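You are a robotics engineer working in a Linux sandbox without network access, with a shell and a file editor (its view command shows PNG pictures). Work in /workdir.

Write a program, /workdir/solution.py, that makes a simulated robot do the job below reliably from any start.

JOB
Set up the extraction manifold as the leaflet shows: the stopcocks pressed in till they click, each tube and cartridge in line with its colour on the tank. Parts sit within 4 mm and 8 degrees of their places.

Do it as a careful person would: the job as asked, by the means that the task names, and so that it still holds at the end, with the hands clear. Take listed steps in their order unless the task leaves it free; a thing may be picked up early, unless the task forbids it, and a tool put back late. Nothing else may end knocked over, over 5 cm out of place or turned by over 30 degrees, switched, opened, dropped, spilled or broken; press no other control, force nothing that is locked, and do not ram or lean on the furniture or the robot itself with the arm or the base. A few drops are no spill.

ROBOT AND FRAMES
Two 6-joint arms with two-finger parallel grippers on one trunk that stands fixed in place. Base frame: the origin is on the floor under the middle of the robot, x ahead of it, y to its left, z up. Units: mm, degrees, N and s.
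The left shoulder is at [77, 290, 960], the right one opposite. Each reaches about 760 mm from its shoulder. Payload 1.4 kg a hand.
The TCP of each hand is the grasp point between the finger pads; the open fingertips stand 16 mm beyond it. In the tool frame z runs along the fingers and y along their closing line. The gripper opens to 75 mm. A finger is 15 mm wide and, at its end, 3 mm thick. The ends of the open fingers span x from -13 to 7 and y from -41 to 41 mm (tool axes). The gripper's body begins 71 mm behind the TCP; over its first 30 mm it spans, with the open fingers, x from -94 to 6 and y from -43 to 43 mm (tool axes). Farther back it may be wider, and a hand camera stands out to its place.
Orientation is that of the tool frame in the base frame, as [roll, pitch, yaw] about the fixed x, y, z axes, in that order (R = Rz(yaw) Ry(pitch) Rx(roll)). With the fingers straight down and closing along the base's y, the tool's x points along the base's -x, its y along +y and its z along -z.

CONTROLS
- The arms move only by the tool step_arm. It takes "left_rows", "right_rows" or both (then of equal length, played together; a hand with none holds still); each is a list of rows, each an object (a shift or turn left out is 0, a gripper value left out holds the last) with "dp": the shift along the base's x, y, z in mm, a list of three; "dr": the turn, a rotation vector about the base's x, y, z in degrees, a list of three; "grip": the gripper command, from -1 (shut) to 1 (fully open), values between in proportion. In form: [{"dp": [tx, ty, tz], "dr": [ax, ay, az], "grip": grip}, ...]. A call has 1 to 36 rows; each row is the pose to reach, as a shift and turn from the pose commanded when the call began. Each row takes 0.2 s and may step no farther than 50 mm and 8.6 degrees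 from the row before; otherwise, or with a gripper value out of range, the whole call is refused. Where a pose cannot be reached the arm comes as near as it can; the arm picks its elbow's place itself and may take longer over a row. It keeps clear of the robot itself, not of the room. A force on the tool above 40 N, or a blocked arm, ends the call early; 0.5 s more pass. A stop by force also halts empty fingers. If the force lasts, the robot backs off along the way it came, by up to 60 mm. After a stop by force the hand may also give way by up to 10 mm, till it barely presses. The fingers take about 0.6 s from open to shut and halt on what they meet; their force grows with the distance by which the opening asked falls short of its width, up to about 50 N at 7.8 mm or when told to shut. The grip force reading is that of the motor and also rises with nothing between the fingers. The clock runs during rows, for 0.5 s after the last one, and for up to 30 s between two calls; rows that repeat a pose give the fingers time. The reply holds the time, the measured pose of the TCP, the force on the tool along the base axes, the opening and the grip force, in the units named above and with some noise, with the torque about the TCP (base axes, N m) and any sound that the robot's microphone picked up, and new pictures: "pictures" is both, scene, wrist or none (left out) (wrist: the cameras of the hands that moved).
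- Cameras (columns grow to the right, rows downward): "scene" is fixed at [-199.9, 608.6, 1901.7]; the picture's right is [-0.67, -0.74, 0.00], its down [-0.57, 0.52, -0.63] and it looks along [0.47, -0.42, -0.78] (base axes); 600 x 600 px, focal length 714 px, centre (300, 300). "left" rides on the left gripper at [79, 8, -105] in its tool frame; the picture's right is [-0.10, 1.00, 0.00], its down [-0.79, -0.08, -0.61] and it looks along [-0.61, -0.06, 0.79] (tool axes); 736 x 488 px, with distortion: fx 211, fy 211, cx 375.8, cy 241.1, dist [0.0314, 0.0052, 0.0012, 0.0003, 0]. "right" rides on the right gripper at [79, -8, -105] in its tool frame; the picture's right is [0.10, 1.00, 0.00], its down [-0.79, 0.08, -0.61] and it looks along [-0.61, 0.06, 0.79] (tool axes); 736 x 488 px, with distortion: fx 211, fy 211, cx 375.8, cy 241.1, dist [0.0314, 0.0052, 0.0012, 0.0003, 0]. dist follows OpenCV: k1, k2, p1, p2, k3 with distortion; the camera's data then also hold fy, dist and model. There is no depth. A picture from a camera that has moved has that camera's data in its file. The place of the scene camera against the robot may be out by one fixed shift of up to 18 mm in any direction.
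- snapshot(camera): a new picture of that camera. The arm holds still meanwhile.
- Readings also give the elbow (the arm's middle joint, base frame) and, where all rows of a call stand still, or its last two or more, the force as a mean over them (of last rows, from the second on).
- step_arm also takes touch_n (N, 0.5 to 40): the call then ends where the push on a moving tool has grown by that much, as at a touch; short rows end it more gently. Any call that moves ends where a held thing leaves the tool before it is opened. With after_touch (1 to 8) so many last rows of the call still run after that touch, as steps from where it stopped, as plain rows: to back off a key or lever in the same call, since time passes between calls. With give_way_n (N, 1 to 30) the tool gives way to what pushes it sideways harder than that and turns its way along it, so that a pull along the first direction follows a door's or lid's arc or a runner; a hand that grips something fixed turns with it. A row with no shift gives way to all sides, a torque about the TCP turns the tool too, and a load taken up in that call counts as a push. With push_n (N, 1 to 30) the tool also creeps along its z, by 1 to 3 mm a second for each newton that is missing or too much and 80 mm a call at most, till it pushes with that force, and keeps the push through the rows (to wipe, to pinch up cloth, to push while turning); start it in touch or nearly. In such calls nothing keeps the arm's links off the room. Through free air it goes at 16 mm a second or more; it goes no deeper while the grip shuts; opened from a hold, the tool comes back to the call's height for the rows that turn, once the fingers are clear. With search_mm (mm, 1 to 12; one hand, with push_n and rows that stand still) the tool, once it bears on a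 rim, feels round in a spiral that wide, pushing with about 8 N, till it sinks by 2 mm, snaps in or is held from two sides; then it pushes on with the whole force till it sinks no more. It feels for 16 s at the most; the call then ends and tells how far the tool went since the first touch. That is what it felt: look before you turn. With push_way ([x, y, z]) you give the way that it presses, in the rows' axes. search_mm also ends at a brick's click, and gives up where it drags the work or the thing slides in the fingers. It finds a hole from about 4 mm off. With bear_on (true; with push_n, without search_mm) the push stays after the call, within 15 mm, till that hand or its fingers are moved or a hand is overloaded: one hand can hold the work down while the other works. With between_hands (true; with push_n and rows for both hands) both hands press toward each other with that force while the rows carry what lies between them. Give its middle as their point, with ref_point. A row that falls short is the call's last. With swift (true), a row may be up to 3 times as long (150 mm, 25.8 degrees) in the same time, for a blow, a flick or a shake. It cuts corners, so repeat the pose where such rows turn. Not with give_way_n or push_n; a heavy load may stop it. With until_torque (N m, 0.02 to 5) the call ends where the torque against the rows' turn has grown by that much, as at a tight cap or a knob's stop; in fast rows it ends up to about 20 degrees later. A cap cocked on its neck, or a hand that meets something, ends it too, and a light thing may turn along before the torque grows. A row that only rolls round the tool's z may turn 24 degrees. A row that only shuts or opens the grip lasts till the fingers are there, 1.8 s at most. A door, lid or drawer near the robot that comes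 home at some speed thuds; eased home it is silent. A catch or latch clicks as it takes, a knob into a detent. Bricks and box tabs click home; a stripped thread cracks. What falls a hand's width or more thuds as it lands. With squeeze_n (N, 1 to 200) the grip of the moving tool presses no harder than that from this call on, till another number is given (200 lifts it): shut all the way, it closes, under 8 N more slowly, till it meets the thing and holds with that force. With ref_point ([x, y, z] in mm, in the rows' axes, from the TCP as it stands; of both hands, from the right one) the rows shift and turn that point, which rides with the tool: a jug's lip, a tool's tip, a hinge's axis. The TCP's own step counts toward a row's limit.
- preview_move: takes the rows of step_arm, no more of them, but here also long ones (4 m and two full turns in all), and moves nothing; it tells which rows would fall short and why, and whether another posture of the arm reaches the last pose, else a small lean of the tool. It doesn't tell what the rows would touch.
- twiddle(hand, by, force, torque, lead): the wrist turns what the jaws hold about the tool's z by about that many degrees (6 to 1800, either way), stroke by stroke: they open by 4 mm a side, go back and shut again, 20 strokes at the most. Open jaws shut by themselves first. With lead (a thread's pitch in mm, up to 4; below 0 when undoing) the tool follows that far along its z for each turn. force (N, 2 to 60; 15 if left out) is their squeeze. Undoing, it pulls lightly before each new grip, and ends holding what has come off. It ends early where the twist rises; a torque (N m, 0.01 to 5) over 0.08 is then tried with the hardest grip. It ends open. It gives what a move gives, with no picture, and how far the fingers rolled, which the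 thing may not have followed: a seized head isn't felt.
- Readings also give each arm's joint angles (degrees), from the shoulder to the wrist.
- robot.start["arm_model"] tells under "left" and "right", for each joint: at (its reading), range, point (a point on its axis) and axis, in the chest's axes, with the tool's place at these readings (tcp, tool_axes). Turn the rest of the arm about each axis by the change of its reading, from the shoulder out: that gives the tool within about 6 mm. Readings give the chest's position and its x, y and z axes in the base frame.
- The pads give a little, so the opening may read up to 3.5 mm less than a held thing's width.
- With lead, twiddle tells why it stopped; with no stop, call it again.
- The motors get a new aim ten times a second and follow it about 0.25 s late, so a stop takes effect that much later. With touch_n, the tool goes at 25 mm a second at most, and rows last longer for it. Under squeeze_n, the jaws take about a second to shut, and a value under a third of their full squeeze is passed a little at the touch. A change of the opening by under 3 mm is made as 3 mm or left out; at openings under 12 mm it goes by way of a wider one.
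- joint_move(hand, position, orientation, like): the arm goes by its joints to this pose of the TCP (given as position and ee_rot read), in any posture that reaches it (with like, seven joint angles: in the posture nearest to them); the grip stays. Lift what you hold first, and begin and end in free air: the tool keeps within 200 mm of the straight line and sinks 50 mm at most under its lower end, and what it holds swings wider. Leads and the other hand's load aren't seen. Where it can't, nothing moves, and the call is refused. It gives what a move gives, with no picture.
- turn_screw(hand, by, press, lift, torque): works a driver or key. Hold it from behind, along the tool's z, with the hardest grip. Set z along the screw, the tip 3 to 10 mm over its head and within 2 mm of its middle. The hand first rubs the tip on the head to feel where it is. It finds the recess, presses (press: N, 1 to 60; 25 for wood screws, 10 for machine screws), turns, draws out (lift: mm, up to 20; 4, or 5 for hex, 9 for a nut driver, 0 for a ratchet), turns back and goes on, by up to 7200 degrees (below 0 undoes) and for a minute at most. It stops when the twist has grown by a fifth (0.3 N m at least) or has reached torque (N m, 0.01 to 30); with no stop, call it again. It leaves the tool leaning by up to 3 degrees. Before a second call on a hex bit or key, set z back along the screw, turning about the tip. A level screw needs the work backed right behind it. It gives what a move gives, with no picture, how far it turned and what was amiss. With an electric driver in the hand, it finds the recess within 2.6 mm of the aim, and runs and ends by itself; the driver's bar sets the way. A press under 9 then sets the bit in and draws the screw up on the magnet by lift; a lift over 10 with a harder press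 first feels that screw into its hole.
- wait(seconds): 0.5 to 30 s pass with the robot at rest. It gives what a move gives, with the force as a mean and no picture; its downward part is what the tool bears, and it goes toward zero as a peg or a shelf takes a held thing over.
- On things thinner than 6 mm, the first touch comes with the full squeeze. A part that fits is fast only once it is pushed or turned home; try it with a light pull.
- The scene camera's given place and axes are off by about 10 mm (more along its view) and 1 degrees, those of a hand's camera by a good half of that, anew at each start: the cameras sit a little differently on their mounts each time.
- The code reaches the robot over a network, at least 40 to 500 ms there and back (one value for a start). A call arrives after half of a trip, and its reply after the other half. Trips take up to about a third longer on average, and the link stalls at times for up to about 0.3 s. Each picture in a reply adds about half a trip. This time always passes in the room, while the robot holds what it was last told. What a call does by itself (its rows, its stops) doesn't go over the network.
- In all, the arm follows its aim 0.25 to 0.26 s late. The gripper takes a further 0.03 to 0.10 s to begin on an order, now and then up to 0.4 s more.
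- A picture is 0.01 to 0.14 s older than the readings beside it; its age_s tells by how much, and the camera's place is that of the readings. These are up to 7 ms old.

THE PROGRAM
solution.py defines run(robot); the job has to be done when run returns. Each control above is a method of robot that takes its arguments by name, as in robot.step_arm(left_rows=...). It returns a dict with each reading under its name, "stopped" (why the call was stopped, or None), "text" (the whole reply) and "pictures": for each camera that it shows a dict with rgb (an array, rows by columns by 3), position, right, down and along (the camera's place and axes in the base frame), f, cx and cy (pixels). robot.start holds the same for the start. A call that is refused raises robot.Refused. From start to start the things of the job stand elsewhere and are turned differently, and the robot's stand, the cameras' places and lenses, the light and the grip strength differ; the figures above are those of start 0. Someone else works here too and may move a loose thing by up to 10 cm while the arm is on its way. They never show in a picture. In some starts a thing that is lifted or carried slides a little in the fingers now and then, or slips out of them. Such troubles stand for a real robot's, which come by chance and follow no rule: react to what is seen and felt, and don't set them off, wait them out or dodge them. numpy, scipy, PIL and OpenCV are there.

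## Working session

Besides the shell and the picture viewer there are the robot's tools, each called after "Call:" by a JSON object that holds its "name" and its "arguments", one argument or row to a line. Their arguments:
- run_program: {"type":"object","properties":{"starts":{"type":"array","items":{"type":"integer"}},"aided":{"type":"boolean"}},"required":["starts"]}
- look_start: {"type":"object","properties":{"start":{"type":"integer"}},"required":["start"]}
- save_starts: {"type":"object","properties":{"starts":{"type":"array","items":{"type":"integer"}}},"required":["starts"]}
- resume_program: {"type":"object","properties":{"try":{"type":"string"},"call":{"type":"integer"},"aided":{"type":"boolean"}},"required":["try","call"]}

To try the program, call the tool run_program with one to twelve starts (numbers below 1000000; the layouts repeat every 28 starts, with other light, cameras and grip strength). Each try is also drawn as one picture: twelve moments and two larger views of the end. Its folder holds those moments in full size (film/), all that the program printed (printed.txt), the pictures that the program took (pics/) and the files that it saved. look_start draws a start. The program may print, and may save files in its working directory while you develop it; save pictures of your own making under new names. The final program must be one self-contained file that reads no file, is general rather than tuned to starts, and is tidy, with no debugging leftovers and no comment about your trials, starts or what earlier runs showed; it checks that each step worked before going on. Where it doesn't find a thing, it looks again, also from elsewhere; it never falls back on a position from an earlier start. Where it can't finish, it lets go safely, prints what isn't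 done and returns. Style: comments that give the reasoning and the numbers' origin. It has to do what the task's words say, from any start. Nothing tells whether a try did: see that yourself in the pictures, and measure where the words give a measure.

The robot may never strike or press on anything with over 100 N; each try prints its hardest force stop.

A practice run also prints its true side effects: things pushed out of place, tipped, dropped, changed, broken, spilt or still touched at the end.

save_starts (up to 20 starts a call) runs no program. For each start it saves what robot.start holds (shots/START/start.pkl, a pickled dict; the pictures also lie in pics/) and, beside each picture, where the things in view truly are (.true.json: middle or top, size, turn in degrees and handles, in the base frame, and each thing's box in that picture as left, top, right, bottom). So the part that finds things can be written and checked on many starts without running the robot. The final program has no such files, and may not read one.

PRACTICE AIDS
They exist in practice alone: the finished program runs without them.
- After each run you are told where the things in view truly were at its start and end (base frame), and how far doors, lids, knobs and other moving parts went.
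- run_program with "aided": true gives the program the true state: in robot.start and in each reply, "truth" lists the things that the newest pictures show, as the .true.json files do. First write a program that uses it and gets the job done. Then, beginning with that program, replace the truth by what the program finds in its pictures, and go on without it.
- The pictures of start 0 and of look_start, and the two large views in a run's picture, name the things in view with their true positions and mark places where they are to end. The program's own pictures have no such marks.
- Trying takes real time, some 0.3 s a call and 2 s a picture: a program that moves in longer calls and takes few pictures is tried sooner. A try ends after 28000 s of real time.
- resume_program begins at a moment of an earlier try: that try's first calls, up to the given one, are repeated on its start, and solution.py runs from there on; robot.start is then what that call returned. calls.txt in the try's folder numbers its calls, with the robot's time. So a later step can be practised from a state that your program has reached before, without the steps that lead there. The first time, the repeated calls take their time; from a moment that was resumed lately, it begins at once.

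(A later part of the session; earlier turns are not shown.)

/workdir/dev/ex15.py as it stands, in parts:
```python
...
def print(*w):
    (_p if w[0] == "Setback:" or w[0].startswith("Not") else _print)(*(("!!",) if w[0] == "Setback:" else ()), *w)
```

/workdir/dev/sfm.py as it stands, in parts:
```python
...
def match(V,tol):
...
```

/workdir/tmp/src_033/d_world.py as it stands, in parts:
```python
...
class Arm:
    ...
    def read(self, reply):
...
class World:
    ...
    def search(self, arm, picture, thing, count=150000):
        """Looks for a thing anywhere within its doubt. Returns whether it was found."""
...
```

```bash
cd /workdir; sed -n 240,340p src/f_job.py
```

```text
                T, picks = part.pose(), grasps
                if swivel:
                    gripped = pose((part.edge + 5) * Z)
                    picks = gripped @ pose(degrees=swivel * T[2, :3]) @ inverse(gripped) @ grasps
                at_pick = self.effort(hand, part, T, picks, 15 if part.sits_in(goal) else 45, 0, [short])[0]
                total = at_pick.reshape(len(tilts), -1, 1) + at_goal
                if part.fallen() and goal.base:
                    # From a level hand the camera looks up and sees the part against the room's clutter.
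                    total += ((tilts[:, None, None] - 50).clip(0) / 7) ** 2
                elif part in self.stopcocks and not part.fallen():
                    # Its handle has to be between the fingers or under them.
                    total[:, (np.abs(headings - 90) > 50) & (np.abs(headings - 90) < 150)] = np.inf
                    # A second press needs a steep hand: that gives 25 N at 45 degrees, and 35 N at 30.
                    total += 3 * part.sits_in(goal) * tilts[:, None, None]
                if part.keyed and goal.base and part.fallen():
                    # It goes into its port as the hand can best hold it, but with its handle in the watcher's sight.
                    total += np.abs(spins) / 30 + 300 * (np.abs(spins) > 100)
                elif part.keyed and goal.base:
                    # A stopcock that sits turned is turned back as far as may be by each new grasp.
                    total += np.where(spins == 0, 0, 300 + np.abs(spins) if part.small else np.inf)
                t, p, s = np.unravel_index(total.argmin(), total.shape)
                yield total.min(), part, hand, goal, picks[t * len(headings) + p], spins[p, s], falls[t, 0, s]

    def easiest(self, parts, goal, tilts, swivel=0, short=0):
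        """The fingers may close askew by `swivel` degrees, and something may stop them `short` mm above their aim."""
        return min(self.ways(parts, goal, np.array(tilts, float), swivel, short), key=lambda way: way[0])

    def rescue(self, part, seat):
        """The way for a fallen part: to its seat if that is easy, or else to the open table, laid so as to be easy."""
        tilts, lying = range(35, 91, 5), part.local
        direct = self.easiest([part], seat, tilts, short=3.5)
        # On something white, its clear end does not show, so it might be the other way round.
        easy = direct[4][2, 2] < -np.cos(np.radians(72)) and apply(part.pose(), part.edge * Z)[2] < TABLE + MAT + 15
        if easy and direct[0] < 300 or np.isfinite(direct[0]) and part.goal and not part.goal.base:
            return direct
        spots = grid(range(380, 441, 20), range(-160, 161, 20), [TABLE + part.girth / 2])
        room = clearance(pose(spots), grid(*[range(-50, 51, 10)] * 2, [0]), self.world.obstacles(part, *self.hands), 5)
        spot, places = spots[(room - 0.01 * norm(spots[:, :2] - (410, 0), axis=1)).argmax()], []
        # Taken and laid from above, it keeps its underside.
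        level = pose(-0.6 * part.edge * X, 90 * Y) @ pose(degrees=-heading_of(-part.pose()[2]) * Z)
        for heading in (90, 115, 140, -90, -115, -140):
            part.local = pose(spot, heading * Z) @ level
            onward = self.easiest([part], seat, tilts, short=3.5)[0]
            places.append((onward, heading, Seat(None, part.local, 10, falls=(3,))))
        part.local = lying
        # Fingers that stop 3.5 mm short still grip well. On a board's edge they stop 8 mm short and only just grip.
        for swivel, short in ((0, 3.5), (25, 3.5), (-25, 3.5), (0, 8), (50, 3.5), (-50, 3.5), (25, 8), (-25, 8)):
            for onward, _, place in sorted(places):
                # Only to be laid elsewhere, it may be taken from either end and either way round.
                way = self.easiest([part], place, np.outer((1, -1), range(45, 136, 15)).ravel(), swivel, short)
                if np.isfinite(way[0] + onward):
                    return way
        return direct

    def plan(self, parts, seat):
        """Chooses one of the parts, the hand, the grasp, the goal and the fall."""
        fallen = parts[0].fallen()
        best = self.rescue(parts[0], seat) if fallen else self.easiest(parts, seat, range(20, 76, 5))
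        cost, part, hand, goal, grasp, spin, fall = best
        if np.isinf(cost):
            part.tried = []
            raise Setback(f"the {part.name} or its place is out of reach")
        spin = pose(degrees=spin * Z)
        if not part.keyed:
            # A round part's frame may be turned at will.
            part.turn_frame(inverse(spin))
            grasp = spin @ grasp
        elif fallen or turn_of(spin)[2]:
            goal = Seat(goal.base, goal.local @ spin, goal.entry)
        part.seat, part.goal, part.fall = seat, goal, fall
        return part, hand, grasp

    def detour(self, part, seat):
        """The poses by which a small part goes from its board to the tank: out of its row, and in front of the gauge.

        What is carried low over the open table falls little and stays in reach, should it slip."""
        home = part.home
        if not part.small or home.base not in self.boards or seat is home:
            return np.zeros((0, 4, 4))
        lifted, front = raised(home.pose(), part.lift), pose(-100 * self.tank.pose()[:3, 1]) @ seat.pose()
        if part in self.stopcocks:
            # They stand 20 mm from their board's front edge. The way passes that edge and the board's corner by 25 mm.
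            x, _, z = home.local[:3, 3]
            way = list(home.base.pose() @ pose(grid((x, -150), [COCK_ROW - 45], [z + part.lift])))
        else:
            behind = (lifted - front)[:3, 3] @ self.tank.pose()[:3, 1]
            way = [pose(-np.clip(behind - 40, 50, 120) * home.base.pose()[:3, 1]) @ lifted]
        return np.array(way + [raised(front, lifted[2, 3] - front[2, 3])])

    def watch(self, hand, part, grasp, seat):
        """Brings the idle hand's camera to where it sees the part's way in, best at right angles to the other one."""
        stations = [part.pose()] + [raised(T, height) for T in self.detour(part, seat)[1:] for height in (0, 100)]
        stations += [raised(seat.pose(), height) for height in (0, seat.entry + 20)]
        busy = [(shape, T @ grasp) for T in stations for shape in (hand.other.fingers.shape, hand.other.gripper.shape)]
        standing = self.world.obstacles(part, *self.hands)
        place = apply(seat.pose(), (seat.entry + 5) * Z)
        # The place is to lie beside and below the fingers, which fill the middle of the picture.
        ranges, sideways, headings, tilts = grid((160, 200, 250, 310), (-0.9, 0, 0.9), range(-60, 16, 15),
                                                 (20, 35, 50)).T
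        spots = ranges[:, None] * unit(np.outer(sideways, X) - 0.35 * Y + Z)
        poses = hand_pose((0, 0, 0), hand.side * headings, tilts)
```

```bash
cd /workdir/dev; cat > t77.py <<'EOF'
import glob,re,numpy as np
res={'tube':[], 'stopcock':[], 'cartridge':[]}
for d in sorted(glob.glob('/workdir/runs/02[68]_start*')+glob.glob('/workdir/runs/030_start*')):
    L=open(d+'/log.txt').read().split('\n')
    plan=None
    for i,l in enumerate(L):
        m=re.match(r'(\d+) \* plan (\w+) \d+ (\w+)',l)
        if m: plan=(m.group(2),m.group(3)[0]); continue
        if plan and re.match(r'\d+\s+look '+plan[1],l):
            if plan[0] in res:
                key='tube B' if plan[0]=='tube' else 'cartrB'
                mm=re.search(key+r' ([0-9.]+)',l)
                res[plan[0]].append((float(mm.group(1)) if mm else -1,d[-12:],l[:150]))
            plan=None
for k,v in res.items():
    v.sort(); print(k,len(v),np.percentile([a[0] for a in v],[1,5,25,50]))
    for a in v[:8]: print('   ',a)
EOF
python t77.py
```

```text
tube 220 [0.94 0.96 1.   1.  ]
    (-1, '030_start212', '383   look l jump [ 0.1 -0.2 -0.1] tank 1.00 cartrB 0.00 rack 0.56 lid 0.79 tube 0.91')
    (0.92, '028_start204', '203   look l jump [-0.5 -0.2  0.5] tube B 0.92 lid 1.00 tube 0.94')
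    (0.94, '026_start145', '202   look l jump [-0.1 -0.5  0.7] tube B 0.94 tube 0.94')
    (0.94, '030_start219', '210   look l jump [0.1 1.5 0.2] tube B 0.94 tube 0.94')
    (0.95, '026_start156', '296   look l jump [-0.2 -1.5 -0.3] tube B 0.95 tube 0.94')
    (0.95, '030_start212', '285   look l jump [0.2 0.2 0.4] tank 0.93 tube B 0.95 rack 0.53 lid 0.87 tube 0.60')
    (0.95, '030_start212', '463   look l jump [-0.1 -1.4  0.6] tube B 0.95 lid 1.00 tube 0.91')
    (0.96, '028_start200', '210   look l jump [-0.7 -2.   0.1] tube B 0.96 tube 0.94')
stopcock 266 [-1.    0.47  0.79  0.89]
    (-1, '026_start152', '538   look l jump [-0.2 -0.6  0.3] tank 0.82 rack 0.16 lid 0.95 stopc 0.73')
    (-1, '028_start204', '464   look l jump [-0.4 -0.1 -0.1] tank 0.87 tube B 0.59 rack 0.32 lid 0.90 stopc 0.82 cartr 0.91')
    (-1, '028_start205', '546   look l jump [-1.6 -1.2  0. ] tank 1.00 rack 0.12 lid 0.93 stopc 0.77')
    (-1, '028_start205', '746   look l jump [ 2.1 -1.8 -0.6] tank 0.83 rack 0.70 stopc 0.55')
    (-1, '028_start205', '805   look l jump [ 1.5 -0.9 -0.2] lid 0.66 stopc 0.42')
    (-1, '028_start205', '830   look r jump [ 2.  -2.8  0.4] lid 0.87 stopc 0.67')
    (-1, '028_start211', '468   look l jump [-0.1 -0.3  0.6] tank 0.94 rack 0.16 lid 0.92 stopc 0.91')
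    (-1, '030_start213', '512   look l jump [-0.6 -0.9  0.5] tank 0.98 tube B 1.00 rack 0.18 lid 0.91 stopc 0.82 cartr 0.75')
cartridge 196 [-1.      0.6275  0.8675  0.925 ]
    (-1, '026_start144', '1127   look r jump [ 1.5  0.1 -0.1] tank 0.90 rack 0.52 tube 0.17 cartr 1.00')
    (-1, '026_start144', '961   look r jump [ 0.7 -1.7 -0. ] lid 0.75 stopc 0.76 cartr 0.94')
    (-1, '026_start144', '990   look r jump [0.8 0.4 0.1] tank 0.95 rack 0.45 cartr 0.65')
    (0.39, '028_start206', '749   look r jump [ 0.4  0.6 -0.1] cartrB 0.39 cartr 0.97')
    (0.46, '028_start211', '754   look r jump [-0.2 -0.  -0.3] cartrB 0.46 lid 0.39 cartr 1.00')
    (0.55, '026_start154', '790   look r jump [ 1.1  1.9 -0. ] cartrB 0.55 cartr 0.99')
    (0.55, '030_start218', '786   look r jump [ 0.4  1.3 -0.2] cartrB 0.55 cartr 0.97')
    (0.56, '026_start142', '818   look r jump [0.4 0.6 0.3] tank 0.95 cartrB 0.56 rack 0.66 lid 0.63 tube 0.08 stopc 0.82 cartr 0.97')
```

```bash
cd /workdir; cat src/d_world.py | sed -n 1,330p
```

```text
# ---------------------------------------------------------------- what is known, and how well

class Belief:
    """All that is not known exactly, as the mean and covariance of one Kalman filter."""

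    def __init__(self):
        self.mean, self.cov = np.zeros(0), np.zeros((0, 0))

    def add(self, sigmas):
        self.cov = block_diag(self.cov, np.diag(np.square(sigmas)))
        self.mean = np.r_[self.mean, np.zeros(len(sigmas))]
        return slice(len(self.mean) - len(sigmas), len(self.mean))

    def loosen(self, slot, sigmas):
        """Adds doubt to a slot: so much to each unknown or, given rows, so much along each of them."""
        steps = np.diag(sigmas) if np.ndim(sigmas) == 1 else sigmas
        self.cov[slot, slot] += steps.T @ steps

    def pin(self, indices):
        """Takes these unknowns to be what they are now thought to be."""
        shared = self.cov[indices]
        self.cov -= shared.T @ np.linalg.solve(shared[:, indices] + 0.01 * np.eye(len(indices)), shared)

    def fade(self, slot, keep, sigmas):
        """Keeps that share of what is known of a slot and fills up with fresh doubt."""
        self.mean[slot] *= keep
        self.cov[slot] *= keep
        self.cov[:, slot] *= keep
        self.loosen(slot, np.sqrt(1 - keep ** 2) * np.array(sigmas))


class Arm:
    """Where an arm's tool and camera truly are, given its readings.

    The readings are off by a shifted base, an offset in each joint, a sag that grows with each joint's load, and a
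    small rest that changes as the arm moves. The filter learns all of these from the pictures."""

    REST = [0.6] * 3 + [0.1] * 3
    SOFTNESS = np.array([0, 0.03, 0.03, 0.35, 0.9, 0])     # degrees per N m
    STIFFNESS = np.array([200, 350, 200, 10, 10, 10])      # N m per radian by which a motor is kept from its aim
    MASSES = np.array([1.2, 0.85, 0.46, 0.35, 0.75])       # kg: upper arm, forearm, two wrist links, hand

    def __init__(self, belief, name, start):
        self.belief, self.name = belief, name
        model = start["arm_model"][name]
        self.joints = [k for k, (low, high) in enumerate(model["range"]) if high > low]
        self.zero, self.limits, points, axes = (np.array(model[key], float)[self.joints]
                                                for key in ("at", "range", "point", "axis"))
        chest = frame(start["chest position"], np.transpose(start["chest axes"]))
        self.points, self.axes = apply(chest, points), unit(axes) @ chest[:3, :3].T
        self.home = chest @ frame(model["tcp"], np.transpose(model["tool_axes"]))
        self.base = belief.add([8, 5, 8, 0.4, 1, 0.2])
        self.offsets = belief.add([1.2, 1.2, 1.2, 2.6, 1.8, 3])
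        self.softness = belief.add([0.001, 0.02, 0.02, 0.1, 0.4, 0.001])
        self.mount = belief.add([4, 4, 7, 0.5, 0.5, 0.5])
        self.rest = belief.add(self.REST)
        self.bloom = belief.add([0.15])     # pixels by which light spreads over an edge
        self.held, self.load = None, 0.0
        self.greys = []                     # the table's colour in each of its pictures
        self.reading = self.placed_for = self.last = None
        self.read(start)

    def read(self, reply):
        turn = Rotation.from_euler("xyz", reply[self.name + "_ee_rot"], degrees=True).as_rotvec(degrees=True)
        reading = pose(reply[self.name + "_position"], turn)
        if self.reading is not None:
            step = difference(reading, self.reading)
            # Gear play turns over within the first millimetres of a move; the remainder changes with the posture.
            travel = norm(step[:3]) + 4 * norm(step[3:])
            self.belief.fade(self.rest, np.exp(-0.02 - 0.2 * np.tanh(travel / 4) - travel / 150), self.REST)
        self.reading = reading
        self.angles = np.array(reply[self.name + "_joint angles"], float)[self.joints]
        self.width = reply[self.name + "_width"]
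        self.force = np.array(reply.get(self.name + "_mean force", reply[self.name + "_force"]))
        data = (reply.get("pictures") or {}).get(self.name)
        if data:
            axes = np.transpose([data[key] for key in ("right", "down", "along")])
            self.lens = inverse(reading) @ frame(data["position"], axes)

    def links(self, angles):
        """For rows of joint angles: the tool's pose, and a point and the axis of each joint."""
        turns = pose(self.points, (angles - self.zero)[..., None] * self.axes) @ pose(-self.points)
        for k in range(1, 6):
            turns[:, k] = turns[:, k - 1] @ turns[:, k]
        points, axes = (np.einsum("nkij,kj->nki", turns[..., :3, :3], v) for v in (self.points, self.axes))
        return turns[:, 5] @ self.home, points + turns[..., :3, 3], axes

    def torques(self, angles):
        tool, points, axes = self.links(angles)
        centres = np.concatenate([(points[:, 1:4] + points[:, 2:5]) / 2, points[:, 5:],
                                  apply(tool, [(-44, 0, -110), (0, 0, 0)])], 1)
        weights = -9.81e-3 * np.outer(np.r_[self.MASSES, self.load], Z)
        moments = np.cross(centres[:, None] - points[:, :, None], weights)
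        return np.einsum("njlk,njk,jl->nj", moments, axes, np.triu(np.ones((6, 6)), -1))

    def true_angles(self, angles):
        mean = self.belief.mean
        return angles + mean[self.offsets] + (self.SOFTNESS + mean[self.softness]) * self.torques(angles)

    def stand(self):
        return moved(pose(self.points[0]), self.belief.mean[self.base]) @ pose(-self.points[0])

    def error(self, angles):
        """What turns a read pose into the true one, at rows of joint angles."""
        return self.stand() @ self.links(self.true_angles(angles))[0] @ inverse(self.links(angles)[0])

    def place(self):
        """The tool's true pose, and its twist per unit of each unknown."""
        state = np.r_[self.belief.mean, self.angles, self.reading.ravel(), self.load].tobytes()
        if state != self.placed_for:
            angles, stand = self.angles[None], self.stand()
            _, points, axes = self.links(self.true_angles(angles))
            points, spins = apply(stand, points[0]), np.radians(axes[0] @ stand[:3, :3].T)
            T = moved(self.error(angles)[0] @ self.reading, self.belief.mean[self.rest])
            rate = np.zeros((6, len(self.belief.mean)))
            rate[:, self.base] = twists(points[0], np.eye(3))
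            rate[:, self.offsets] = np.hstack([np.cross(points, spins), spins]).T
            rate[:, self.softness] = rate[:, self.offsets] * self.torques(angles)
            rate[:, self.rest] = twists(T[:3, 3], np.eye(3))
            self.placed_for, self.placed = state, (T, rate)
        return self.placed[0].copy(), self.placed[1].copy()

    def pose(self):
        return self.place()[0]

    def camera(self):
        T, rate = self.place()
        T = T @ self.lens @ pose(*self.belief.mean[self.mount].reshape(2, 3))
        rate[:, self.mount] = twists(T[:3, 3], T)
        return T, rate

    def solve(self, goals):
        """The joint angles that bring the true tool to each goal, and by how many mm each is missed."""
        angles = np.tile(self.angles, (len(goals), 1))
        scale = np.array([1, 1, 1, 3.5, 3.5, 3.5])      # a degree counts as its arc at the hand's length
        for k in range(24):
            if k in (0, 12):
                wanted = inverse(self.error(angles)) @ goals
            tool, points, axes = self.links(angles)
            miss = difference(wanted, tool) * scale
            rate = np.concatenate([np.cross(np.radians(axes), tool[:, None, :3, 3] - points), axes], 2) * scale
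            step = np.linalg.solve(rate @ rate.swapaxes(1, 2) + 0.02 * np.eye(6), rate @ miss[..., None])[..., 0]
            step *= np.minimum(1, 20 / (np.abs(step).max(1, keepdims=True) + 1e-9))
            # Ten degrees are kept spare at each joint's ends, for steering and for a part that swings in the fingers.
            angles = np.clip(angles + step, self.limits[:, 0] + 10, self.limits[:, 1] - 10)
        return angles, norm(miss, axis=1)

    def slack(self, goals):
        """By how many mm the arm is short of full stretch at each goal. Minus infinity beyond a joint's range."""
        angles, miss = self.solve(goals)
        tool, points, _ = self.links(angles)
        wrists = (inverse(self.error(angles)) @ goals @ inverse(tool) @ pose(points[:, 3]))[:, :3, 3]
        slack = norm(np.diff(self.points[1:4], axis=0), axis=1).sum() - norm(wrists - points[:, 1], axis=1)
        return np.where((miss < 1) | (slack < 3), slack, -np.inf)


class Thing:
    """A rigid thing that rests on the table, on another thing, or in a hand."""

    def __init__(self, world, name, shape, play=0.0):
        self.belief, self.name, self.shape = world.belief, name, shape
        self.play = play        # how many mm a touch may shift it on what it rests on
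        self.slot = self.belief.add([0.02] * 6)
        self.parent, self.local = None, np.eye(4)
        self.found = False
        self.whereabouts = []   # while it is not found: where it may be, as arguments of put
        self.small = len(shape.marks) == 1              # mostly white or clear, and told by its one coloured piece
        self.votes = np.zeros((len(shape.marks), 3))    # how blue, green and yellow its marks have looked
        world.things.append(self)

    def put(self, parent, local, sigmas):
        """Expects it at that pose on the parent, give or take that many mm and degrees along its own axes."""
        self.parent, self.local = parent, local
        self.belief.fade(self.slot, 0, sigmas)

    def turn_frame(self, turn):
        """Turns the frame of a round thing about its axis. Its doubt is much the same every way round."""
        self.local = self.local @ pose(*self.belief.mean[self.slot].reshape(2, 3)) @ turn
        self.belief.mean[self.slot] = 0
        axes = block_diag(turn[:3, :3], turn[:3, :3])
        self.belief.cov[self.slot] = axes.T @ self.belief.cov[self.slot]
        self.belief.cov[:, self.slot] = self.belief.cov[:, self.slot] @ axes

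    def loosen(self, sigmas):
        self.belief.loosen(self.slot, sigmas)

    def jolt(self):
        """Allows for a touch, which may have shifted it and all that it rests on."""
        self.loosen(self.play * np.array([1, 1, 0.1, 0.05, 0.05, 0.5]))
        if isinstance(self.parent, Thing):
            self.parent.jolt()

    def place(self):
        T, rate = self.parent.place() if self.parent else (np.eye(4), np.zeros((6, len(self.belief.mean))))
        expected = T @ self.local
        T = expected @ pose(*self.belief.mean[self.slot].reshape(2, 3))
        rate[:, self.slot] = twists(T[:3, 3], expected)
        return T, rate

    def pose(self):
        T = self.local @ pose(*self.belief.mean[self.slot].reshape(2, 3))
        return self.parent.pose() @ T if self.parent else T

    def lose(self):
        """Gives up its place. Someone may have moved it by up to 100 mm, on the table or onto a board."""
        T = self.pose()
        level = pose(np.r_[T[:2, 3], TABLE + MAT / 2], heading_of(T[:3, 0]) * Z)
        self.whereabouts.insert(0, (None, level, [55, 55, 4, 1, 1, 20]))
        self.put(None, T, [0.02] * 6)
        self.found = False

    def carrier(self):
        """The arm that it moves with, if any."""
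        return self.parent.carrier() if isinstance(self.parent, Thing) else self.parent

    def colour(self, mark=0):
        return self.votes[mark].argmax()

    def known(self):
        return self.found and (not isinstance(self.parent, Thing) or self.parent.known())


class World:
    """Fits the things' outlines to the pictures, and thereby the arms' errors too."""

    def __init__(self):
        self.belief, self.things = Belief(), []
        self.last_gripped = None
        self.random = np.random.default_rng(0)

    def obstacles(self, *but):
        """Shape and pose of all that is known, but for these things and the things of these hands."""
        return [(thing.shape, thing.pose()) for thing in self.things
                if thing.known() and thing not in but and thing.carrier() not in but]

    def hidden(self, eye, points, owners):
        """Which points, each on the thing with that index, cannot be seen from the eye."""
        hidden = np.zeros(len(points), bool)
        for index, thing in enumerate(self.things):
            if thing.known():
                back = inverse(thing.pose())
                hidden |= thing.shape.hides(apply(back, eye), apply(back, points), np.where(owners == index, -0.3, 0.5))
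        return hidden

    def outlines(self, camera, picture, things):
        """For the edge points that the camera should see: owner, place, pixel, normal, tone, and how many pixels
        each moves along its normal per mm."""
        eye, back = camera[:3, 3], inverse(camera)
        rows = [np.zeros((0, 11))]
        for thing in things:
            T = thing.pose()
            own = thing.shape.outline(apply(inverse(T), eye))
            rows.append(np.column_stack([apply(T, own[:, :3]), own[:, 3:6] @ T[:3, :3].T, own[:, 6:9] @ T[:3, :3].T,
                                         own[:, 9], np.full(len(own), self.things.index(thing))]))
        rows = np.vstack(rows)
        seen = apply(back, rows[:, :3])
        # Beyond 480 mm the parts are too few pixels wide to tell one edge from the next.
        rows = rows[(seen[:, 2] > 30) & (norm(seen, axis=1) < 480) & picture.shows(picture.pixels(seen))]
        rows = rows[~self.hidden(eye, rows[:, :3], rows[:, 10])]
        places = rows[:, :3]
        pixels = picture.pixels(apply(back, places))
        slopes = np.stack([(picture.pixels(apply(back, places + 0.1 * axis)) - pixels) / 0.1 for axis in (X, Y, Z)], 2)
        normals = unit(np.einsum("nij,nj->ni", slopes, rows[:, 3:6]))[:, ::-1] * (1, -1)
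        normals *= np.sign(np.einsum("ni,nij,nj->n", normals, slopes, rows[:, 6:9]))[:, None]
        tones, owners = rows[:, 9:].T.astype(int)
        return owners, places, pixels, normals, tones, np.einsum("ni,nij->nj", normals, slopes)

    def fit(self, arm, picture, things, prior, widest):
        """One update of the filter, iterated from the present mean with a narrowing search for each edge.

        Returns the new covariance and, for each thing, how many edge points were due and how many agree."""
        belief = self.belief
        information = inverse(belief.cov)
        for narrowing in (1, 0.8, 0.55, 0.35, 0.2, 0.1, 0.1):
            camera, camera_rate = arm.camera()
            owners, places, pixels, normals, tones, slopes = self.outlines(camera, picture, things)
            total, pull, tally = information.copy(), information @ (prior - belief.mean), {}
            for index in np.unique(owners):
                thing, own = self.things[index], owners == index
                rate = np.vstack([thing.place()[1] - camera_rate, np.eye(len(prior))[arm.bloom]])
                rows = np.column_stack([slopes[own], np.cross(places[own], slopes[own]), np.ones(own.sum())])
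                doubt = np.sqrt(((rows @ (rate @ belief.cov @ rate.T)) * rows).sum(1))
                spread = np.hypot(np.minimum(1.3 * doubt, widest) * narrowing, 0.8)
                offsets, rows[:, 6] = picture.find_edges(pixels[own], normals[own], tones[own], spread)
                misses = np.nan_to_num(offsets - rows[:, 6] * belief.mean[arm.bloom], nan=1e3)
                noise = np.hypot(0.5 * spread, 0.2 * norm(slopes[own], axis=1))
                # A thing's edge points share their errors: together they count as 30 at the most.
                weights = min(1, 30 / own.sum()) / (1 + (misses / noise) ** 2 / 2) ** 2 / noise ** 2
                total += rate.T @ (rows.T * weights @ rows) @ rate
                pull += rate.T @ (rows.T @ (weights * misses))
                telling = (tones[own] == VIVID) | (not thing.small)
                tally[thing] = (telling.sum(), (np.abs(misses) < 2 * noise)[telling].sum())
            belief.mean = belief.mean + np.linalg.solve(total, pull)
        cov = inverse(total)
        return (cov + cov.T) / 2, tally

    def doubt(self, arm, thing):
        """The shift and turn of a thing against a camera, per unit of each unknown, and their covariance."""
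        T, rate = thing.place()
        rate = np.linalg.solve(twists(T[:3, 3], np.eye(3)), rate - arm.camera()[1])
        return rate, rate @ self.belief.cov @ rate.T

    def best_step(self, arm, picture, things, slot, steps, usual=np.inf):
        """Tries out steps of a slot's unknowns that are too long for the fit, which would catch on the wrong edges.

        Returns the one that suits the picture best, the less so the more it exceeds the usual length, and whether
        it does so far better than staying."""
        camera, camera_rate = arm.camera()
        _, places, pixels, normals, tones, slopes = self.outlines(camera, picture, things)
        if len(places) < 15:
            return np.zeros(6), False
        rows = np.column_stack([slopes, np.cross(places, slopes)]) @ (things[0].place()[1] - camera_rate)[:, slot]
        steps = np.vstack([np.zeros(6), steps])
        shifts = steps @ rows.T
        support = picture.support(pixels, normals, tones, shifts)
        lengths = norm(steps, axis=1)
        best = (support - 0.1 * lengths - (lengths / usual) ** 2).argmax()
        # What is within a pixel, the fit finds by itself.
        return steps[best], support[best] > 1.2 * support[(shifts ** 2).mean(1) < 1].max() + 4

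    def absorb(self, arm, picture, skip):
        """Learns from all standing things whose outlines can be foreseen. Returns the share of each that agrees."""
        belief, eye, shares = self.belief, arm.camera()[0][:3, 3], {}
        things = [thing for thing in self.things if thing.known() and not thing.carrier() and thing not in skip and
                  np.sqrt(np.trace(self.doubt(arm, thing)[1][:3, :3])) < 0.04 * norm(thing.pose()[:3, 3] - eye)]
        # After a long move the arm is some 2 mm, and up to 6 mm, from where it is thought to be.
        shifts = grid(*[np.arange(-6, 7.0)] * 3, [0], [0], [0])
        step, called_for = self.best_step(arm, picture, things, arm.rest, shifts, 2)
        if called_for:
            belief.mean[arm.rest] += step
```

```bash
cd /workdir/runs; for d in 033_start*; do echo == $d; grep -A14 'shifted \(tube\|cartridge\) board' $d/log.txt | grep 'look\|shifted\|!!' | cut -c1-170; done; sed -n 330,420p ../src/d_world.py
```

```text
== 033_start11
153 * shifted tube board [539.4 358.6 739.7]
157   look l jump [-0.2  0.7  0. ] tank 1.00 tube B 0.16 rack 0.70 lid 1.00 tube 0.03
157 !! Setback: the tube is not where it should be
160   look l jump [ 0.1  0.4 -0.2] finge 1.00 tank 0.96 tube B 0.18 rack 0.85 lid 0.85 tube 0.00
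162   look l jump [ 0.2 -1.   0. ] finge 1.00 tank 0.99 tube B 0.16 rack 0.64 lid 0.92 tube 0.00
953 * shifted cartridge board [ 465.1 -258.4  739.9]
955   look r jump [-0.2 -0.   0.1] cartrB 0.01 rack 0.69 lid 0.96 cartr 0.01
955 !! Setback: the cartridge is not where it should be
958   look r jump [-0.3  0.3 -0.1] finge 1.00 tank 0.95 cartrB 0.01 rack 0.33 lid 0.83 tube 0.00 stopc 0.00 cartr 0.06
960   look r jump [-0.2 -0.1 -0.2] finge 1.00 tank 0.91 cartrB 0.05 rack 0.66 lid 0.86 stopc 0.00 cartr 0.03
962   look r jump [ 0.2 -0.1 -0. ] finge 0.99 cartrB 0.07 rack 0.76 lid 0.96 stopc 0.00 cartr 0.03
== 033_start19
161 * shifted tube board [535.1 369.5 739.9]
165   look l jump [-0.   0.5 -0.1] tank 0.93 tube B 0.00 rack 0.75 lid 1.00 tube 0.00
165 !! Setback: the tube is not where it should be
168   look l jump [ 0.1 -0.9 -0.4] finge 1.00 tank 0.98 tube B 0.07 rack 0.74 lid 0.88 tube 0.00
170   look l jump [ 0.1 -0.2 -0.1] finge 1.00 tank 0.99 tube B 0.05 rack 0.75 lid 0.89 tube 0.00
774 * shifted cartridge board [ 455.7 -309.   739.8]
776   look r jump [6.1 1.3 3.5] cartrB 0.32 rack 0.35 cartr 0.01
776 !! Setback: the cartridge is not where it should be
780   look r jump [3.2 6.5 3.2] finge 0.83 tank 0.00 cartrB 0.00 rack 0.29 tube 0.00 stopc 0.00 cartr 0.00
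783   look r jump [8.8 7.7 7.9] finge 0.56 tank 0.00 cartrB 0.33 rack 0.26 tube 0.03 stopc 0.00 cartr 0.14
== 033_start2
172 * shifted tube board [559.4 361.6 739.8]
176   look l jump [-0.1  0.2  0. ] tank 0.87 tube B 0.18 rack 0.74 lid 1.00 tube 0.00
176 !! Setback: the tube is not where it should be
179   look l jump [-0.  -1.  -0.3] finge 1.00 tank 0.99 tube B 0.20 rack 0.78 lid 0.83 tube 0.00
181   look l jump [-0.  -0.3 -0.3] finge 1.00 tank 0.99 tube B 0.16 rack 0.76 lid 0.95 tube 0.00
765 * shifted cartridge board [ 441.6 -265.1  740. ]
767   look l jump [-0.1  0.8  0.3] finge 1.00 tube B 1.00 cartrB 0.00 tube 0.95
769   look l jump [-0.1 -1.  -0.4] finge 0.96 tank 1.00 tube B 1.00 rack 0.68 lid 0.18 tube 0.96 stopc 0.00
772   look r jump [ 0.3 -0.   0. ] finge 1.00 tank 0.94 cartrB 0.02 rack 0.66 lid 0.22 stopc 0.00 cartr 0.04
774   look r jump [-0.2  0.  -0. ] finge 0.94 tank 1.00 cartrB 0.01 rack 0.69 lid 0.17 stopc 0.00
== 033_start6
176 * shifted tube board [538.4 344.4 739.7]
180   look l jump [-0.2 -1.1 -0. ] tank 0.97 tube B 0.04 rack 0.84 lid 1.00 tube 0.01
180 !! Setback: the tube is not where it should be
183   look l jump [-0.2 -0.1 -0.5] finge 1.00 tank 0.96 tube B 0.16 rack 0.81 lid 0.84 tube 0.03
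185   look l jump [ 0.  -0.3 -0.1] finge 1.00 tank 0.99 tube B 0.20 rack 0.79 lid 0.94 tube 0.00
651 * shifted cartridge board [ 446.1 -289.3  740. ]
651 !! Setback: the cartridge or its place is out of reach
651 !! Setback: the cartridge or its place is out of reach
651 !! Setback: the cartridge or its place is out of reach
651 !! Setback: the cartridge or its place is out of reach
651 !! Setback: the cartridge or its place is out of reach
651 !! Setback: the cartridge or its place is out of reach
651 !! Setback: the cartridge or its place is out of reach
651 !! Setback: the cartridge or its place is out of reach
651 !! Setback: the cartridge or its place is out of reach
651 !! Setback: the cartridge or its place is out of reach
651 !! FAILED cartridge board shifted the cartridge or its place is out of reach
            belief.mean[arm.rest] += step
            belief.cov[arm.rest, arm.rest] += np.outer(step, step) / 9 + np.diag([0.4] * 3 + [0] * 3)
        prior, things = belief.mean, things + [arm.fingers]
        while True:
            belief.mean = prior
            cov, tally = self.fit(arm, picture, things, prior, 8)
            shares.update({thing: agree / due for thing, (due, agree) in tally.items() if due >= 10})
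            # What has been moved would only mislead: fit again without it.
            astray = [thing for thing in things if shares.get(thing, 1) < 0.35]
            if not astray:
                belief.cov = cov
                return shares
            things = [thing for thing in things if thing not in astray]

    def follow(self, part, arms):
        """Fits a held part to these arms' last pictures.

        A poor fit means that it has slid, or swung on touching something. Then a fan of such slips is tried as well."""
        belief, results = self.belief, []
        part.slacken(0.3)
        mean, cov, slips = belief.mean, belief.cov, part.slips()
        turns = [(swing, 0) for swing in range(-15, 16, 5)] + [(0, -4), (0, 4)] * part.keyed
        for slip in [None] + [(down, 0, *turn) for down in (0, 4, 9) for turn in turns]:
            belief.mean, belief.cov, counts = mean.copy(), cov.copy(), np.zeros(2)
            if slip:
                belief.mean[part.slot] += slip @ slips
                part.slacken(2.5, 1.5, 2)
                part.loosen([0.4, 0.4, 0.4, 1, 1, 2 * part.keyed])
            for arm in arms:
                belief.cov, tally = self.fit(arm, arm.last, [part], belief.mean, 8)
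                counts += tally.get(part, (0, 0))
            due, agree = counts
            if not slip:
                usual = due + 10
            # A slip has to fit clearly better than none, and the more so the greater it is.
            odds = 0.08 + 0.005 * np.abs(slip).sum() if slip else 0
            results.append(((agree - due / 2) / usual - odds, belief.mean, belief.cov))
            if not slip and agree > 0.7 * due:
                break
        _, belief.mean, belief.cov = max(results, key=lambda result: result[0])

    def family(self, thing):
        return [thing] + [member for child in self.things if child.parent is thing and child.found
                          for member in self.family(child)]

    def guesses(self, arm, picture, thing, count):
        """The poses within its doubt at which a thing's marks suit the picture best, in the camera's frame."""
        T, back = thing.pose(), inverse(arm.camera()[0])
        marks = [(apply(inverse(T) @ member.pose(), place), look, sign)
                 for member in self.family(thing) for place, look, sign in member.shape.marks]
        kinds = [(look, sign) for _, look, sign in marks]
        maps = {look: cv2.GaussianBlur(picture.looks[look], (0, 0), 1.5) for look, _ in kinds}
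        root = np.linalg.cholesky(self.doubt(arm, thing)[1])

        def score(draws):
            poses, total = (back @ moved(T, draws @ root.T))[:, :3], -0.002 * (draws ** 2).sum(1)
            for place, look, sign in marks:
                pixels = picture.pixels(poses @ np.r_[place, 1])
                column, row = np.clip(pixels.round(), 0, picture.size - 1).astype(int).T
                values = np.where(picture.shows(pixels), maps[look][row, column], 0.3)
                total += sign * values / kinds.count((look, sign)) ** 0.5
            return total

        draws = self.random.uniform(-2, 2, (count, 6))
        draws = draws[np.argsort(-score(draws))[:600]]
        # Each of the best climbs by itself, so that a row's likeness to itself one place on cannot win.
        for size in np.geomspace(8, 1, 12):
            trials = draws + self.random.normal(size=(12,) + draws.shape) * np.minimum(
                size * np.array([1, 1, 1, 0.5, 0.5, 0.5]) / np.diag(root), 0.5) * (np.arange(12) > 0)[:, None, None]
            scores = score(trials.reshape(-1, 6)).reshape(12, -1)
            draws = trials[scores.argmax(0), np.arange(len(draws))]
        steps, best = (draws @ root.T)[np.argsort(-scores.max(0))], []
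        while len(steps) and len(best) < 3:
            best.append(back @ moved(T, steps[0]))
            steps = steps[norm((steps - steps[0]) * (1, 1, 0.3, 0.3, 0.3, 1), axis=1) > 10]
        return best

    def search(self, arm, picture, thing, count=150000):
        """Looks for a thing anywhere within its doubt. Returns whether it was found."""
        belief, was_found = self.belief, thing.found
        prior, results = belief.mean, []
        thing.found = True
        for guess in self.guesses(arm, picture, thing, count):
            belief.mean = prior
            for _ in range(3):
                rate, cov = self.doubt(arm, thing)
                belief.mean = belief.mean + belief.cov @ rate.T @ np.linalg.solve(
                    cov, difference(arm.camera()[0] @ guess, thing.pose()))
            # The marks place it to within some 5 mm; its edges do the rest.
            for size in (5, 3, 2, 1):
                steps = self.random.normal(size=(3000, 6)) * size * (1, 1, 1, 0.4, 0.4, 0.4)
```

```bash
cd /workdir/runs; for d in 033_start11 033_start19 033_start2 033_start6; do echo == $d; awk '/shifted tube board/{f=1} f' $d/log.txt | grep '^[0-9]* \(\*\|!!\)\|EXTRA' | grep -v 'lower\|watch' | head -22 | cut -c1-190; done
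```

```text
== 033_start11
153 * shifted tube board [539.4 358.6 739.7]
153 * plan tube 13 left (80, 25) seat fall 0 room [8. 8.] slack [126.2  43.1]
157 !! Setback: the tube is not where it should be
160 * search l tube False [511.5 316.7 747.7] -92.8
162 * search l tube False [511.5 316.7 747.7] -92.8
164 * search l tube False [511.5 316.7 747.7] -92.8
164 * best 3 (array([494. , 342.2, 794.4]), [0.82, -0.57, 0.03], [-0.39, -0.6, -0.7])
166 * search l tube False [494.  342.2 794.4] -126.4
166 * search l tube False [511.5 316.7 747.7] -92.8
166 * best 4 (array([457.3, 283.7, 814.8]), [0.99, 0.15, 0.02], [-0.05, 0.16, 0.99])
168 * search l tube True [458.  284.1 814.8] 100.9
178 * search l tube board True [539.  359.2 740.1] -92.6
180 * search l tube board True [538.9 358.8 739.9] -92.7
180 * plan tube 13 left (-80, 105) ('lay', array([438.1,  32. , 748. ]), -140) fall 3 room [6.9 5.3] slack [66.2 73. ]
189 * pick tube 14.3 [ 0.3 -0.5 -1.4 -0.1  0.1 -0.3]
194     step l 6 [  -1.5   -2.  -125.5] [-0.2  0.1 -0.1]  -> [366.5, -10.9, 821.5] F [-0.9, -0.4, 6.6] w 14.3 54.0 ('EXTRA', {'stopped': 'stopped in row 6 (left hand): the force on the tool 
194 !! Setback: the left hand has met something on its way
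197     step l 4 [ -2.5  -3.9 -79.4] [ 6.5 -8.9 -0.9]  -> [361.0, -15.1, 817.8] F [-2.4, 1.5, 4.8] w 14.3 54.5 ('EXTRA', {'stopped': 'stopped in row 4 (left hand): the force on the tool pass
197 !! Setback: the left hand has met something on its way
200     step l 4 [  5.1  -3.3 -76.2] [-0.2 -0.8 -0.7]  -> [359.7, -13.9, 817.2] F [-2.9, 0.6, 5.5] w 14.3 54.3 ('EXTRA', {'stopped': 'stopped in row 4 (left hand): the force on the tool pass
200 !! Setback: the left hand has met something on its way
203     step l 3 [  7.5  -4.5 -74. ] [-1.4 -0.6 -0.2]  -> [358.4, -12.2, 816.7] F [-1.7, 0.0, 4.9] w 14.3 53.9 ('EXTRA', {'stopped': 'stopped in row 3 (left hand): the force on the tool pass
== 033_start19
161 * shifted tube board [535.1 369.5 739.9]
161 * plan tube 13 left (70, 20) seat fall 0 room [8. 8.] slack [101.2  42.4]
165 !! Setback: the tube is not where it should be
168 * search l tube False [516.3 327.8 747.8] -84.1
170 * search l tube False [516.3 327.9 747.8] -84.1
172 * search l tube False [516.3 327.9 747.8] -84.1
172 * best 3 (array([468.3, 296.3, 805.7]), [0.99, 0.13, 0.07], [0.15, -0.97, -0.19])
174 * search l tube False [468.3 296.3 805.7] -102.8
174 * search l tube False [516.3 327.9 747.8] -84.1
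174 * best 4 (array([468.4, 295.6, 806.8]), [0.99, 0.15, 0.05], [0.07, -0.13, -0.99])
176 * search l tube True [469.7 294.7 807. ] -77.1
186 * search l tube board True [535.3 369.7 740. ] -84.0
188 * search l tube board True [535.  369.7 739.6] -84.0
188 * plan tube 13 left (100, 105) ('lay', array([421. ,  25.1, 748. ]), -115) fall 3 room [5.8 4.9] slack [72.4 61.5]
201 * pick tube 13.0 [-1.5 -0.7 -2.6  0.1 -0.4 -0.3]
208 !! Setback: the left hand pushes on something
210 !! Setback: the tank is not where it should be
214 * search r tank True [498.1 -60.1 739.8] -58.3
216 * search r tank True [497.6 -59.1 740.2] -58.1
221     step l 5 [  -0.5   -2.7 -107.5] [-0.3 -0.1  0. ]  -> [385.9, -71.9, 826.7] F [-2.2, 2.7, 5.3] w 12.2 55.4 ('EXTRA', {'stopped': 'stopped in row 5 (left hand): the force on the tool p
221 !! Setback: the left hand has met something on its way
225     step l 5 [   2.    -4.8 -119.5] [ 0.9 -1.3 -0.4]  -> [381.9, -74.1, 826.9] F [0.1, -0.8, 5.9] w 11.9 54.8 ('EXTRA', {'stopped': 'stopped in row 5 (left hand): the force on the tool p
== 033_start2
172 * shifted tube board [559.4 361.6 739.8]
172 * plan tube 13 left (70, 30) seat fall 0 room [8.  7.6] slack [125.   48.4]
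176 !! Setback: the tube is not where it should be
179 * search l tube False [533.5 319.6 747.8] -90.8
181 * search l tube False [533.5 319.6 747.8] -90.8
183 * search l tube False [533.5 319.6 747.8] -90.8
183 * best 3 (array([515.4, 343.5, 795.1]), [0.84, -0.54, 0.02], [-0.02, -0.06, -1.0])
185 * search l tube False [515.4 343.5 795.1] -123.0
185 * search l tube False [533.5 319.6 747.8] -90.8
185 * best 4 (array([480.5, 287.6, 813.1]), [0.99, 0.14, 0.03], [0.13, -0.97, 0.22])
187 * search l tube True [482.1 287.2 813.3] 114.9
197 * search l tube board True [559.2 361.6 740.2] -90.9
199 * search l tube board True [559.1 361.5 739.8] -90.9
199 * plan tube 13 left (-160, 105) ('lay', array([438.1,  32. , 748. ]), -140) fall 3 room [8.  3.6] slack [ 48.6 101.2]
212 * pick tube 14.2 [-0.5  0.1 -0.4  0.1 -0.1  0.1]
217     step l 5 [  -0.2   -1.8 -123.3] [ 0.2  0.1 -0.1]  -> [368.1, -26.9, 823.3] F [-2.5, 1.2, 4.8] w 14.2 59.8 ('EXTRA', {'stopped': 'stopped in row 5 (left hand): the force on the tool p
217 !! Setback: the left hand has met something on its way
220     step l 4 [ -0.5   1.6 -78. ] [ 1.4 -1.3 -0.5]  -> [365.1, -25.0, 822.2] F [3.4, -1.8, 5.0] w 14.2 59.9 ('EXTRA', {'stopped': 'stopped in row 4 (left hand): the force on the tool pass
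220 !! Setback: the left hand has met something on its way
223     step l 4 [  6.3  -2.4 -75.8] [ 1.7 -2.9 -0.4]  -> [366.6, -22.1, 820.7] F [-1.7, 0.7, 4.8] w 14.2 60.5 ('EXTRA', {'stopped': 'stopped in row 4 (left hand): the force on the tool pass
223 !! Setback: the left hand has met something on its way
226     step l 3 [  4.9  -4.1 -74.3] [ 0.3 -2.4 -0.6]  -> [363.5, -22.2, 818.6] F [-1.5, 1.5, 5.7] w 13.9 60.1 ('EXTRA', {'stopped': 'stopped in row 3 (left hand): the force on the tool pass
== 033_start6
176 * shifted tube board [538.4 344.4 739.7]
176 * plan tube 13 left (80, 30) seat fall 0 room [8. 8.] slack [151.7  44. ]
180 !! Setback: the tube is not where it should be
183 * search l tube False [513.5 302.4 747.6] -89.9
185 * search l tube False [513.5 302.4 747.6] -89.9
187 * search l tube False [513.5 302.4 747.6] -89.9
187 * best 3 (array([464.4, 271.2, 807.1]), [0.99, 0.13, 0.05], [-0.12, 0.65, 0.75])
189 * search l tube False [464.4 271.2 807.1] 94.7
189 * search l tube False [513.5 302.4 747.6] -89.9
189 * best 4 (array([462. , 270.3, 810.8]), [0.99, 0.14, 0.04], [0.15, -0.94, -0.3])
191 * search l tube False [462.  270.3 810.8] -88.7
191 * search l tube True [465.8 270.1 807.3] 97.7
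201 * search l tube board True [538.4 344.6 740.3] -89.8
203 * search l tube board True [538.2 344.4 739.8] -89.9
203 * plan tube 13 left (-50, 105) ('lay', array([438.1,  32. , 748. ]), -140) fall 3 room [7.5 5.2] slack [78.2 66.8]
214 * pick tube 13.2 [-0.7 -0.5 -0.3  0.1 -0.1 -0.2]
220     step l 3 [-0.  -0.  -2.5] [-0.  0.  0.]  -> [380.7, -23.6, 818.2] F [-0.8, -0.2, 14.6] w 13.2 51.2 ('EXTRA', {'stopped': 'stopped in row 2 (left hand): the force on the tool passed i
220 !! Setback: the left hand has met something on its way
223     step l 3 [  2.7  -2.4 -67.6] [-3.8  2.  -1.3]  -> [377.6, -17.0, 819.8] F [0.4, -1.1, 6.2] w 13.2 51.2 ('EXTRA', {'stopped': 'stopped in row 3 (left hand): the force on the tool pass
223 !! Setback: the left hand has met something on its way
226     step l 4 [  3.6  -4.5 -76.2] [-1.5 -0.2 -1.5]  -> [378.6, -17.8, 819.8] F [0.2, -1.7, 4.8] w 13.2 50.8 ('EXTRA', {'stopped': 'stopped in row 4 (left hand): the force on the tool pass
226 !! Setback: the left hand has met something on its way
```

```bash
cd /workdir; sed -n 420,560p src/d_world.py
```

```text
                steps = self.random.normal(size=(3000, 6)) * size * (1, 1, 1, 0.4, 0.4, 0.4)
                belief.mean[thing.slot] += self.best_step(arm, picture, self.family(thing), thing.slot, steps)[0]
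            cov, tally = self.fit(arm, picture, self.family(thing), prior, 2.5)
            due, agree = np.sum([(0, 0)] + list(tally.values()), 0)
            results.append((agree - (0.4 * due + 2 if thing.small else 0.55 * due + 8), belief.mean, cov))
        surplus, mean, cov = max(results, key=lambda result: result[0])
        belief.mean, belief.cov, thing.found = (mean, cov, True) if surplus > 0 else (prior, belief.cov, was_found)
        return surplus > 0

    def seek(self, arm, picture, thing):
        """Searches round a thing's place or, if that is not known, at each of its whereabouts."""
        if thing.found:
            return self.search(arm, picture, thing)
        for place in thing.whereabouts:
            thing.put(*place)
            if self.search(arm, picture, thing):
                return True
        return False

    def see(self, arm, data):
        picture, back = Picture(data), inverse(arm.camera()[0])
        table = apply(back, grid(np.arange(330, 660, 15.0), np.arange(-400, 450, 15.0), [TABLE]))
        pixels = picture.pixels(table)
        pixels = pixels[picture.shows(pixels) & (table[:, 2] > 0)]
        if len(pixels) > 100 or not arm.greys:
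            arm.greys.append(np.median(picture.sample(pixels[None])[0], 0))
        # The exposure changes from picture to picture, the cast does not. The boards are as red as the table.
        picture.classify(np.median([grey / grey[0] for grey in arm.greys], 0) * arm.greys[-1][0])
        return picture

    def read_marks(self, arm, picture):
        """Notes the colours of labels and bands. Returns for each small part in view whether its colour shows."""
        camera, shown = arm.camera()[0], {}
        marks = [(thing, index, look, apply(thing.pose(), place)) for thing in self.things if thing.known()
                 for index, (place, look, sign) in enumerate(thing.shape.marks) if sign > 0 and look in (RED, COLOURED)]
        places = np.reshape([mark[3] for mark in marks], (-1, 3))
        pixels = picture.pixels(apply(inverse(camera), places))
        # The marks lie inside their parts, so the line of sight is tested from 10 mm beside them on.
        sights = camera[:3, 3] - places
        nearer = places + 10 * sights / norm(sights * (1, 1, 0.35), axis=1, keepdims=True)
        clear = picture.shows(pixels) & ~self.hidden(camera[:3, 3], nearer, np.full(len(places), -1))
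        for k in np.flatnonzero(clear):
            (thing, index, look, place), (column, row) = marks[k], pixels[k].round().astype(int)
            red, green, blue = picture.rgb[row, column]
            # Yellow has half a lead in green and green half a lead in yellow, so the greatest lead tells all three.
            leads = np.array([2 * blue - red - green, 2 * green - red - blue, red + green - 2 * blue])
            thing.votes[index] += leads / (red + green + blue + 40) * (150 / norm(place - camera[:3, 3])) ** 2
            if thing.small:
                shown[thing] = picture.looks[look if look == RED else thing.colour(),
                                             row - 2:row + 3, column - 2:column + 3].max() > 0.7
        return shown


class Hunt:
    """The search for a small part that has fallen and may lie any way up, in all the pictures taken since."""

    def __init__(self, world, part, spot):
        self.world, self.part, self.views = world, part, []
        (self.mark, look, _), = part.shape.marks
        self.look = look if look == RED else part.colour()
        # From the bench's front edge to the leaflet, and up to the top of the lid.
        self.places = grid(range(240, 650, 4), spot[1] + np.arange(-280, 281, 4), TABLE + np.arange(2, 160, 4))

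    def add(self, picture, camera):
        """Maps what is pale and what has the part's colour: above 0 in small patches, below 0 where there is none,
        and 0 in large areas and wherever something known may account for it. Notes how far away that is."""
        # A tube's milky glass is but a third lighter than the table.
        pale = np.clip(((picture.rgb / picture.GREY).min(2) - 1.1) / 0.3, 0, 1)
        looks = [cv2.GaussianBlur(look, (0, 0), 1) for look in (pale, picture.looks[self.look])]
        # One piece of the part may hide the other, so neither look speaks against the other.
        pale, colour = (look - 0.6 * cv2.GaussianBlur(look, (0, 0), 15) - 0.4 * (1 - other * (1 - look))
                        for look, other in (looks, looks[::-1]))
        # In front of something white there is no telling which it is, and a lack of colour counts half.
        before_white = np.minimum(colour, 1.2 * looks[1] - 0.2).clip(-0.2)
        rays, depths, tinted = picture.rays(), np.full(pale.shape, np.inf), np.zeros(pale.shape, bool)
        for shape, T in self.world.obstacles():
            coloured = any(look <= COLOURED and sign > 0 for _, look, sign in shape.marks)
            for hull, planes, opaque in shape.solids:
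                seen, planes = apply(inverse(camera) @ T, hull.points), planes @ inverse(T) @ camera
                if opaque and apply(T, hull.points)[:, 2].max() > TABLE + MAT + 3 and seen[:, 2].min() > 20:
                    outline = cv2.convexHull(picture.pixels(seen).round().astype(np.int32))
                    mask = cv2.dilate(cv2.fillConvexPoly(np.zeros(pale.shape, np.uint8), outline, 1), None) > 0
                    rates = rays[mask] @ planes[:, :3].T + 1e-9
                    depths[mask] = np.minimum(depths[mask], np.where(rates < 0, -planes[:, 3] / rates, 0).max(1))
                    tinted |= mask & coloured
        known = np.isfinite(depths)
        maps = np.array([pale * ~known, np.where(known, before_white, colour) * ~tinted])
        self.views.append((picture, camera, maps, depths))

    def readings(self, places, layers):
        """For each view, its eye and what its maps have at these places: layer 0 for pale, 1 for the colour."""
        for picture, camera, maps, depths in self.views:
            seen = apply(inverse(camera), places)
            pixels = picture.pixels(seen)
            column, row = np.moveaxis(np.clip(pixels.round(), 0, picture.size - 1).astype(int), -1, 0)
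            unhidden = picture.shows(pixels) & (seen[..., 2] < depths[row, column] + 4)
            yield camera[:3, 3], unhidden * maps[layers, row, column]

    def score(self, poses, count):
        """How much of the maps the part would cover in these poses, reckoned on so many patches of it."""
        shape = self.part.shape
        points, normals, solids = shape.patches(count, self.world.random)
        places, layers = apply(poses, points), (solids == 0).astype(int)
        # A patch counts by the area that it turns to the eye. The coloured piece counts as much as all the rest.
        weights = 1 / np.bincount(layers)[layers] / len(self.views)
        cover = sum(values * (unit(apply(inverse(poses), [eye]))[:, 0] @ normals.T).clip(0)
                    for eye, values in self.readings(places, layers)) @ weights
        # The true pose covers some 0.2. Beside that: it rests on something, most likely it lies low and level, and it
        # hardly stands on its head.
        return (cover - 0.004 * self.unrest(poses) - 0.0002 * (places[..., 2].mean(1) - TABLE)
                + 0.01 * np.exp(-(poses[:, 2, 2] / 0.1) ** 2) - 0.04 * (poses[:, 2, 2] < -0.6))

    def unrest(self, poses):
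        """By how many mm its two halves hang in the air or stick in something. Upright, it needs only its foot."""
        # It is taken as a row of balls along its axis.
        spine = np.outer(np.linspace(2, self.part.shape.corners()[:, 2].max() - 6, 12), Z)
        gaps = distances(poses, spine, self.world.obstacles(), 18) + self.part.shape.distance(spine, 1)
        lower, upper = (np.abs(half.min(1)) - 0.7 for half in np.split(gaps, 2, axis=1))
        return lower.clip(0) + upper.clip(0) * (5 * norm(poses[:, :2, 2], axis=1)).clip(max=1)

    def climb(self, poses, size):
        """Ever fewer of these poses of its mark climb by ever smaller random steps. Returns the top and its score."""
        for count, size in zip(np.geomspace(len(poses), 10, 20).astype(int), np.geomspace(size, 1.5, 20)):
            steps = self.world.random.normal(size=(int(60 / count ** 0.5) + 2, count, 6)) * np.repeat([0.13, 1], 3)
            steps[0] = 0
            trials = moved(poses[:count], size * steps)
            scores = self.score((trials @ pose(-self.mark)).reshape(-1, 4, 4), int(4000 / count ** 0.5))
            scores = scores.reshape(-1, count)
            poses = trials[scores.argmax(0), np.arange(count)][np.argsort(-scores.max(0))]
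        return poses[0], self.score(poses[:1] @ pose(-self.mark), 20000)[0]

    def best(self):
        """Its likeliest pose, or None. The climb begins where lines of sight to its colour meet."""
        random, colour = self.world.random, sum(values for _, values in self.readings(self.places, 1))
        places = self.places[np.argsort(-colour)[:min((colour > 0.6).sum(), 1000)]]
        if not len(places):
            return None
        T, _ = self.climb(pose(random.choice(places, 3000), Rotation.random(3000, random).as_rotvec(degrees=True)), 24)
        # End for end it looks much the same, so both ways round get a climb of their own.
        tops = [self.climb(T @ pose(degrees=np.outer([turn] * 60, Y)), 12) for turn in (0, 180)]
        return max(tops, key=lambda top: top[1])[0] @ pose(-self.mark)
```

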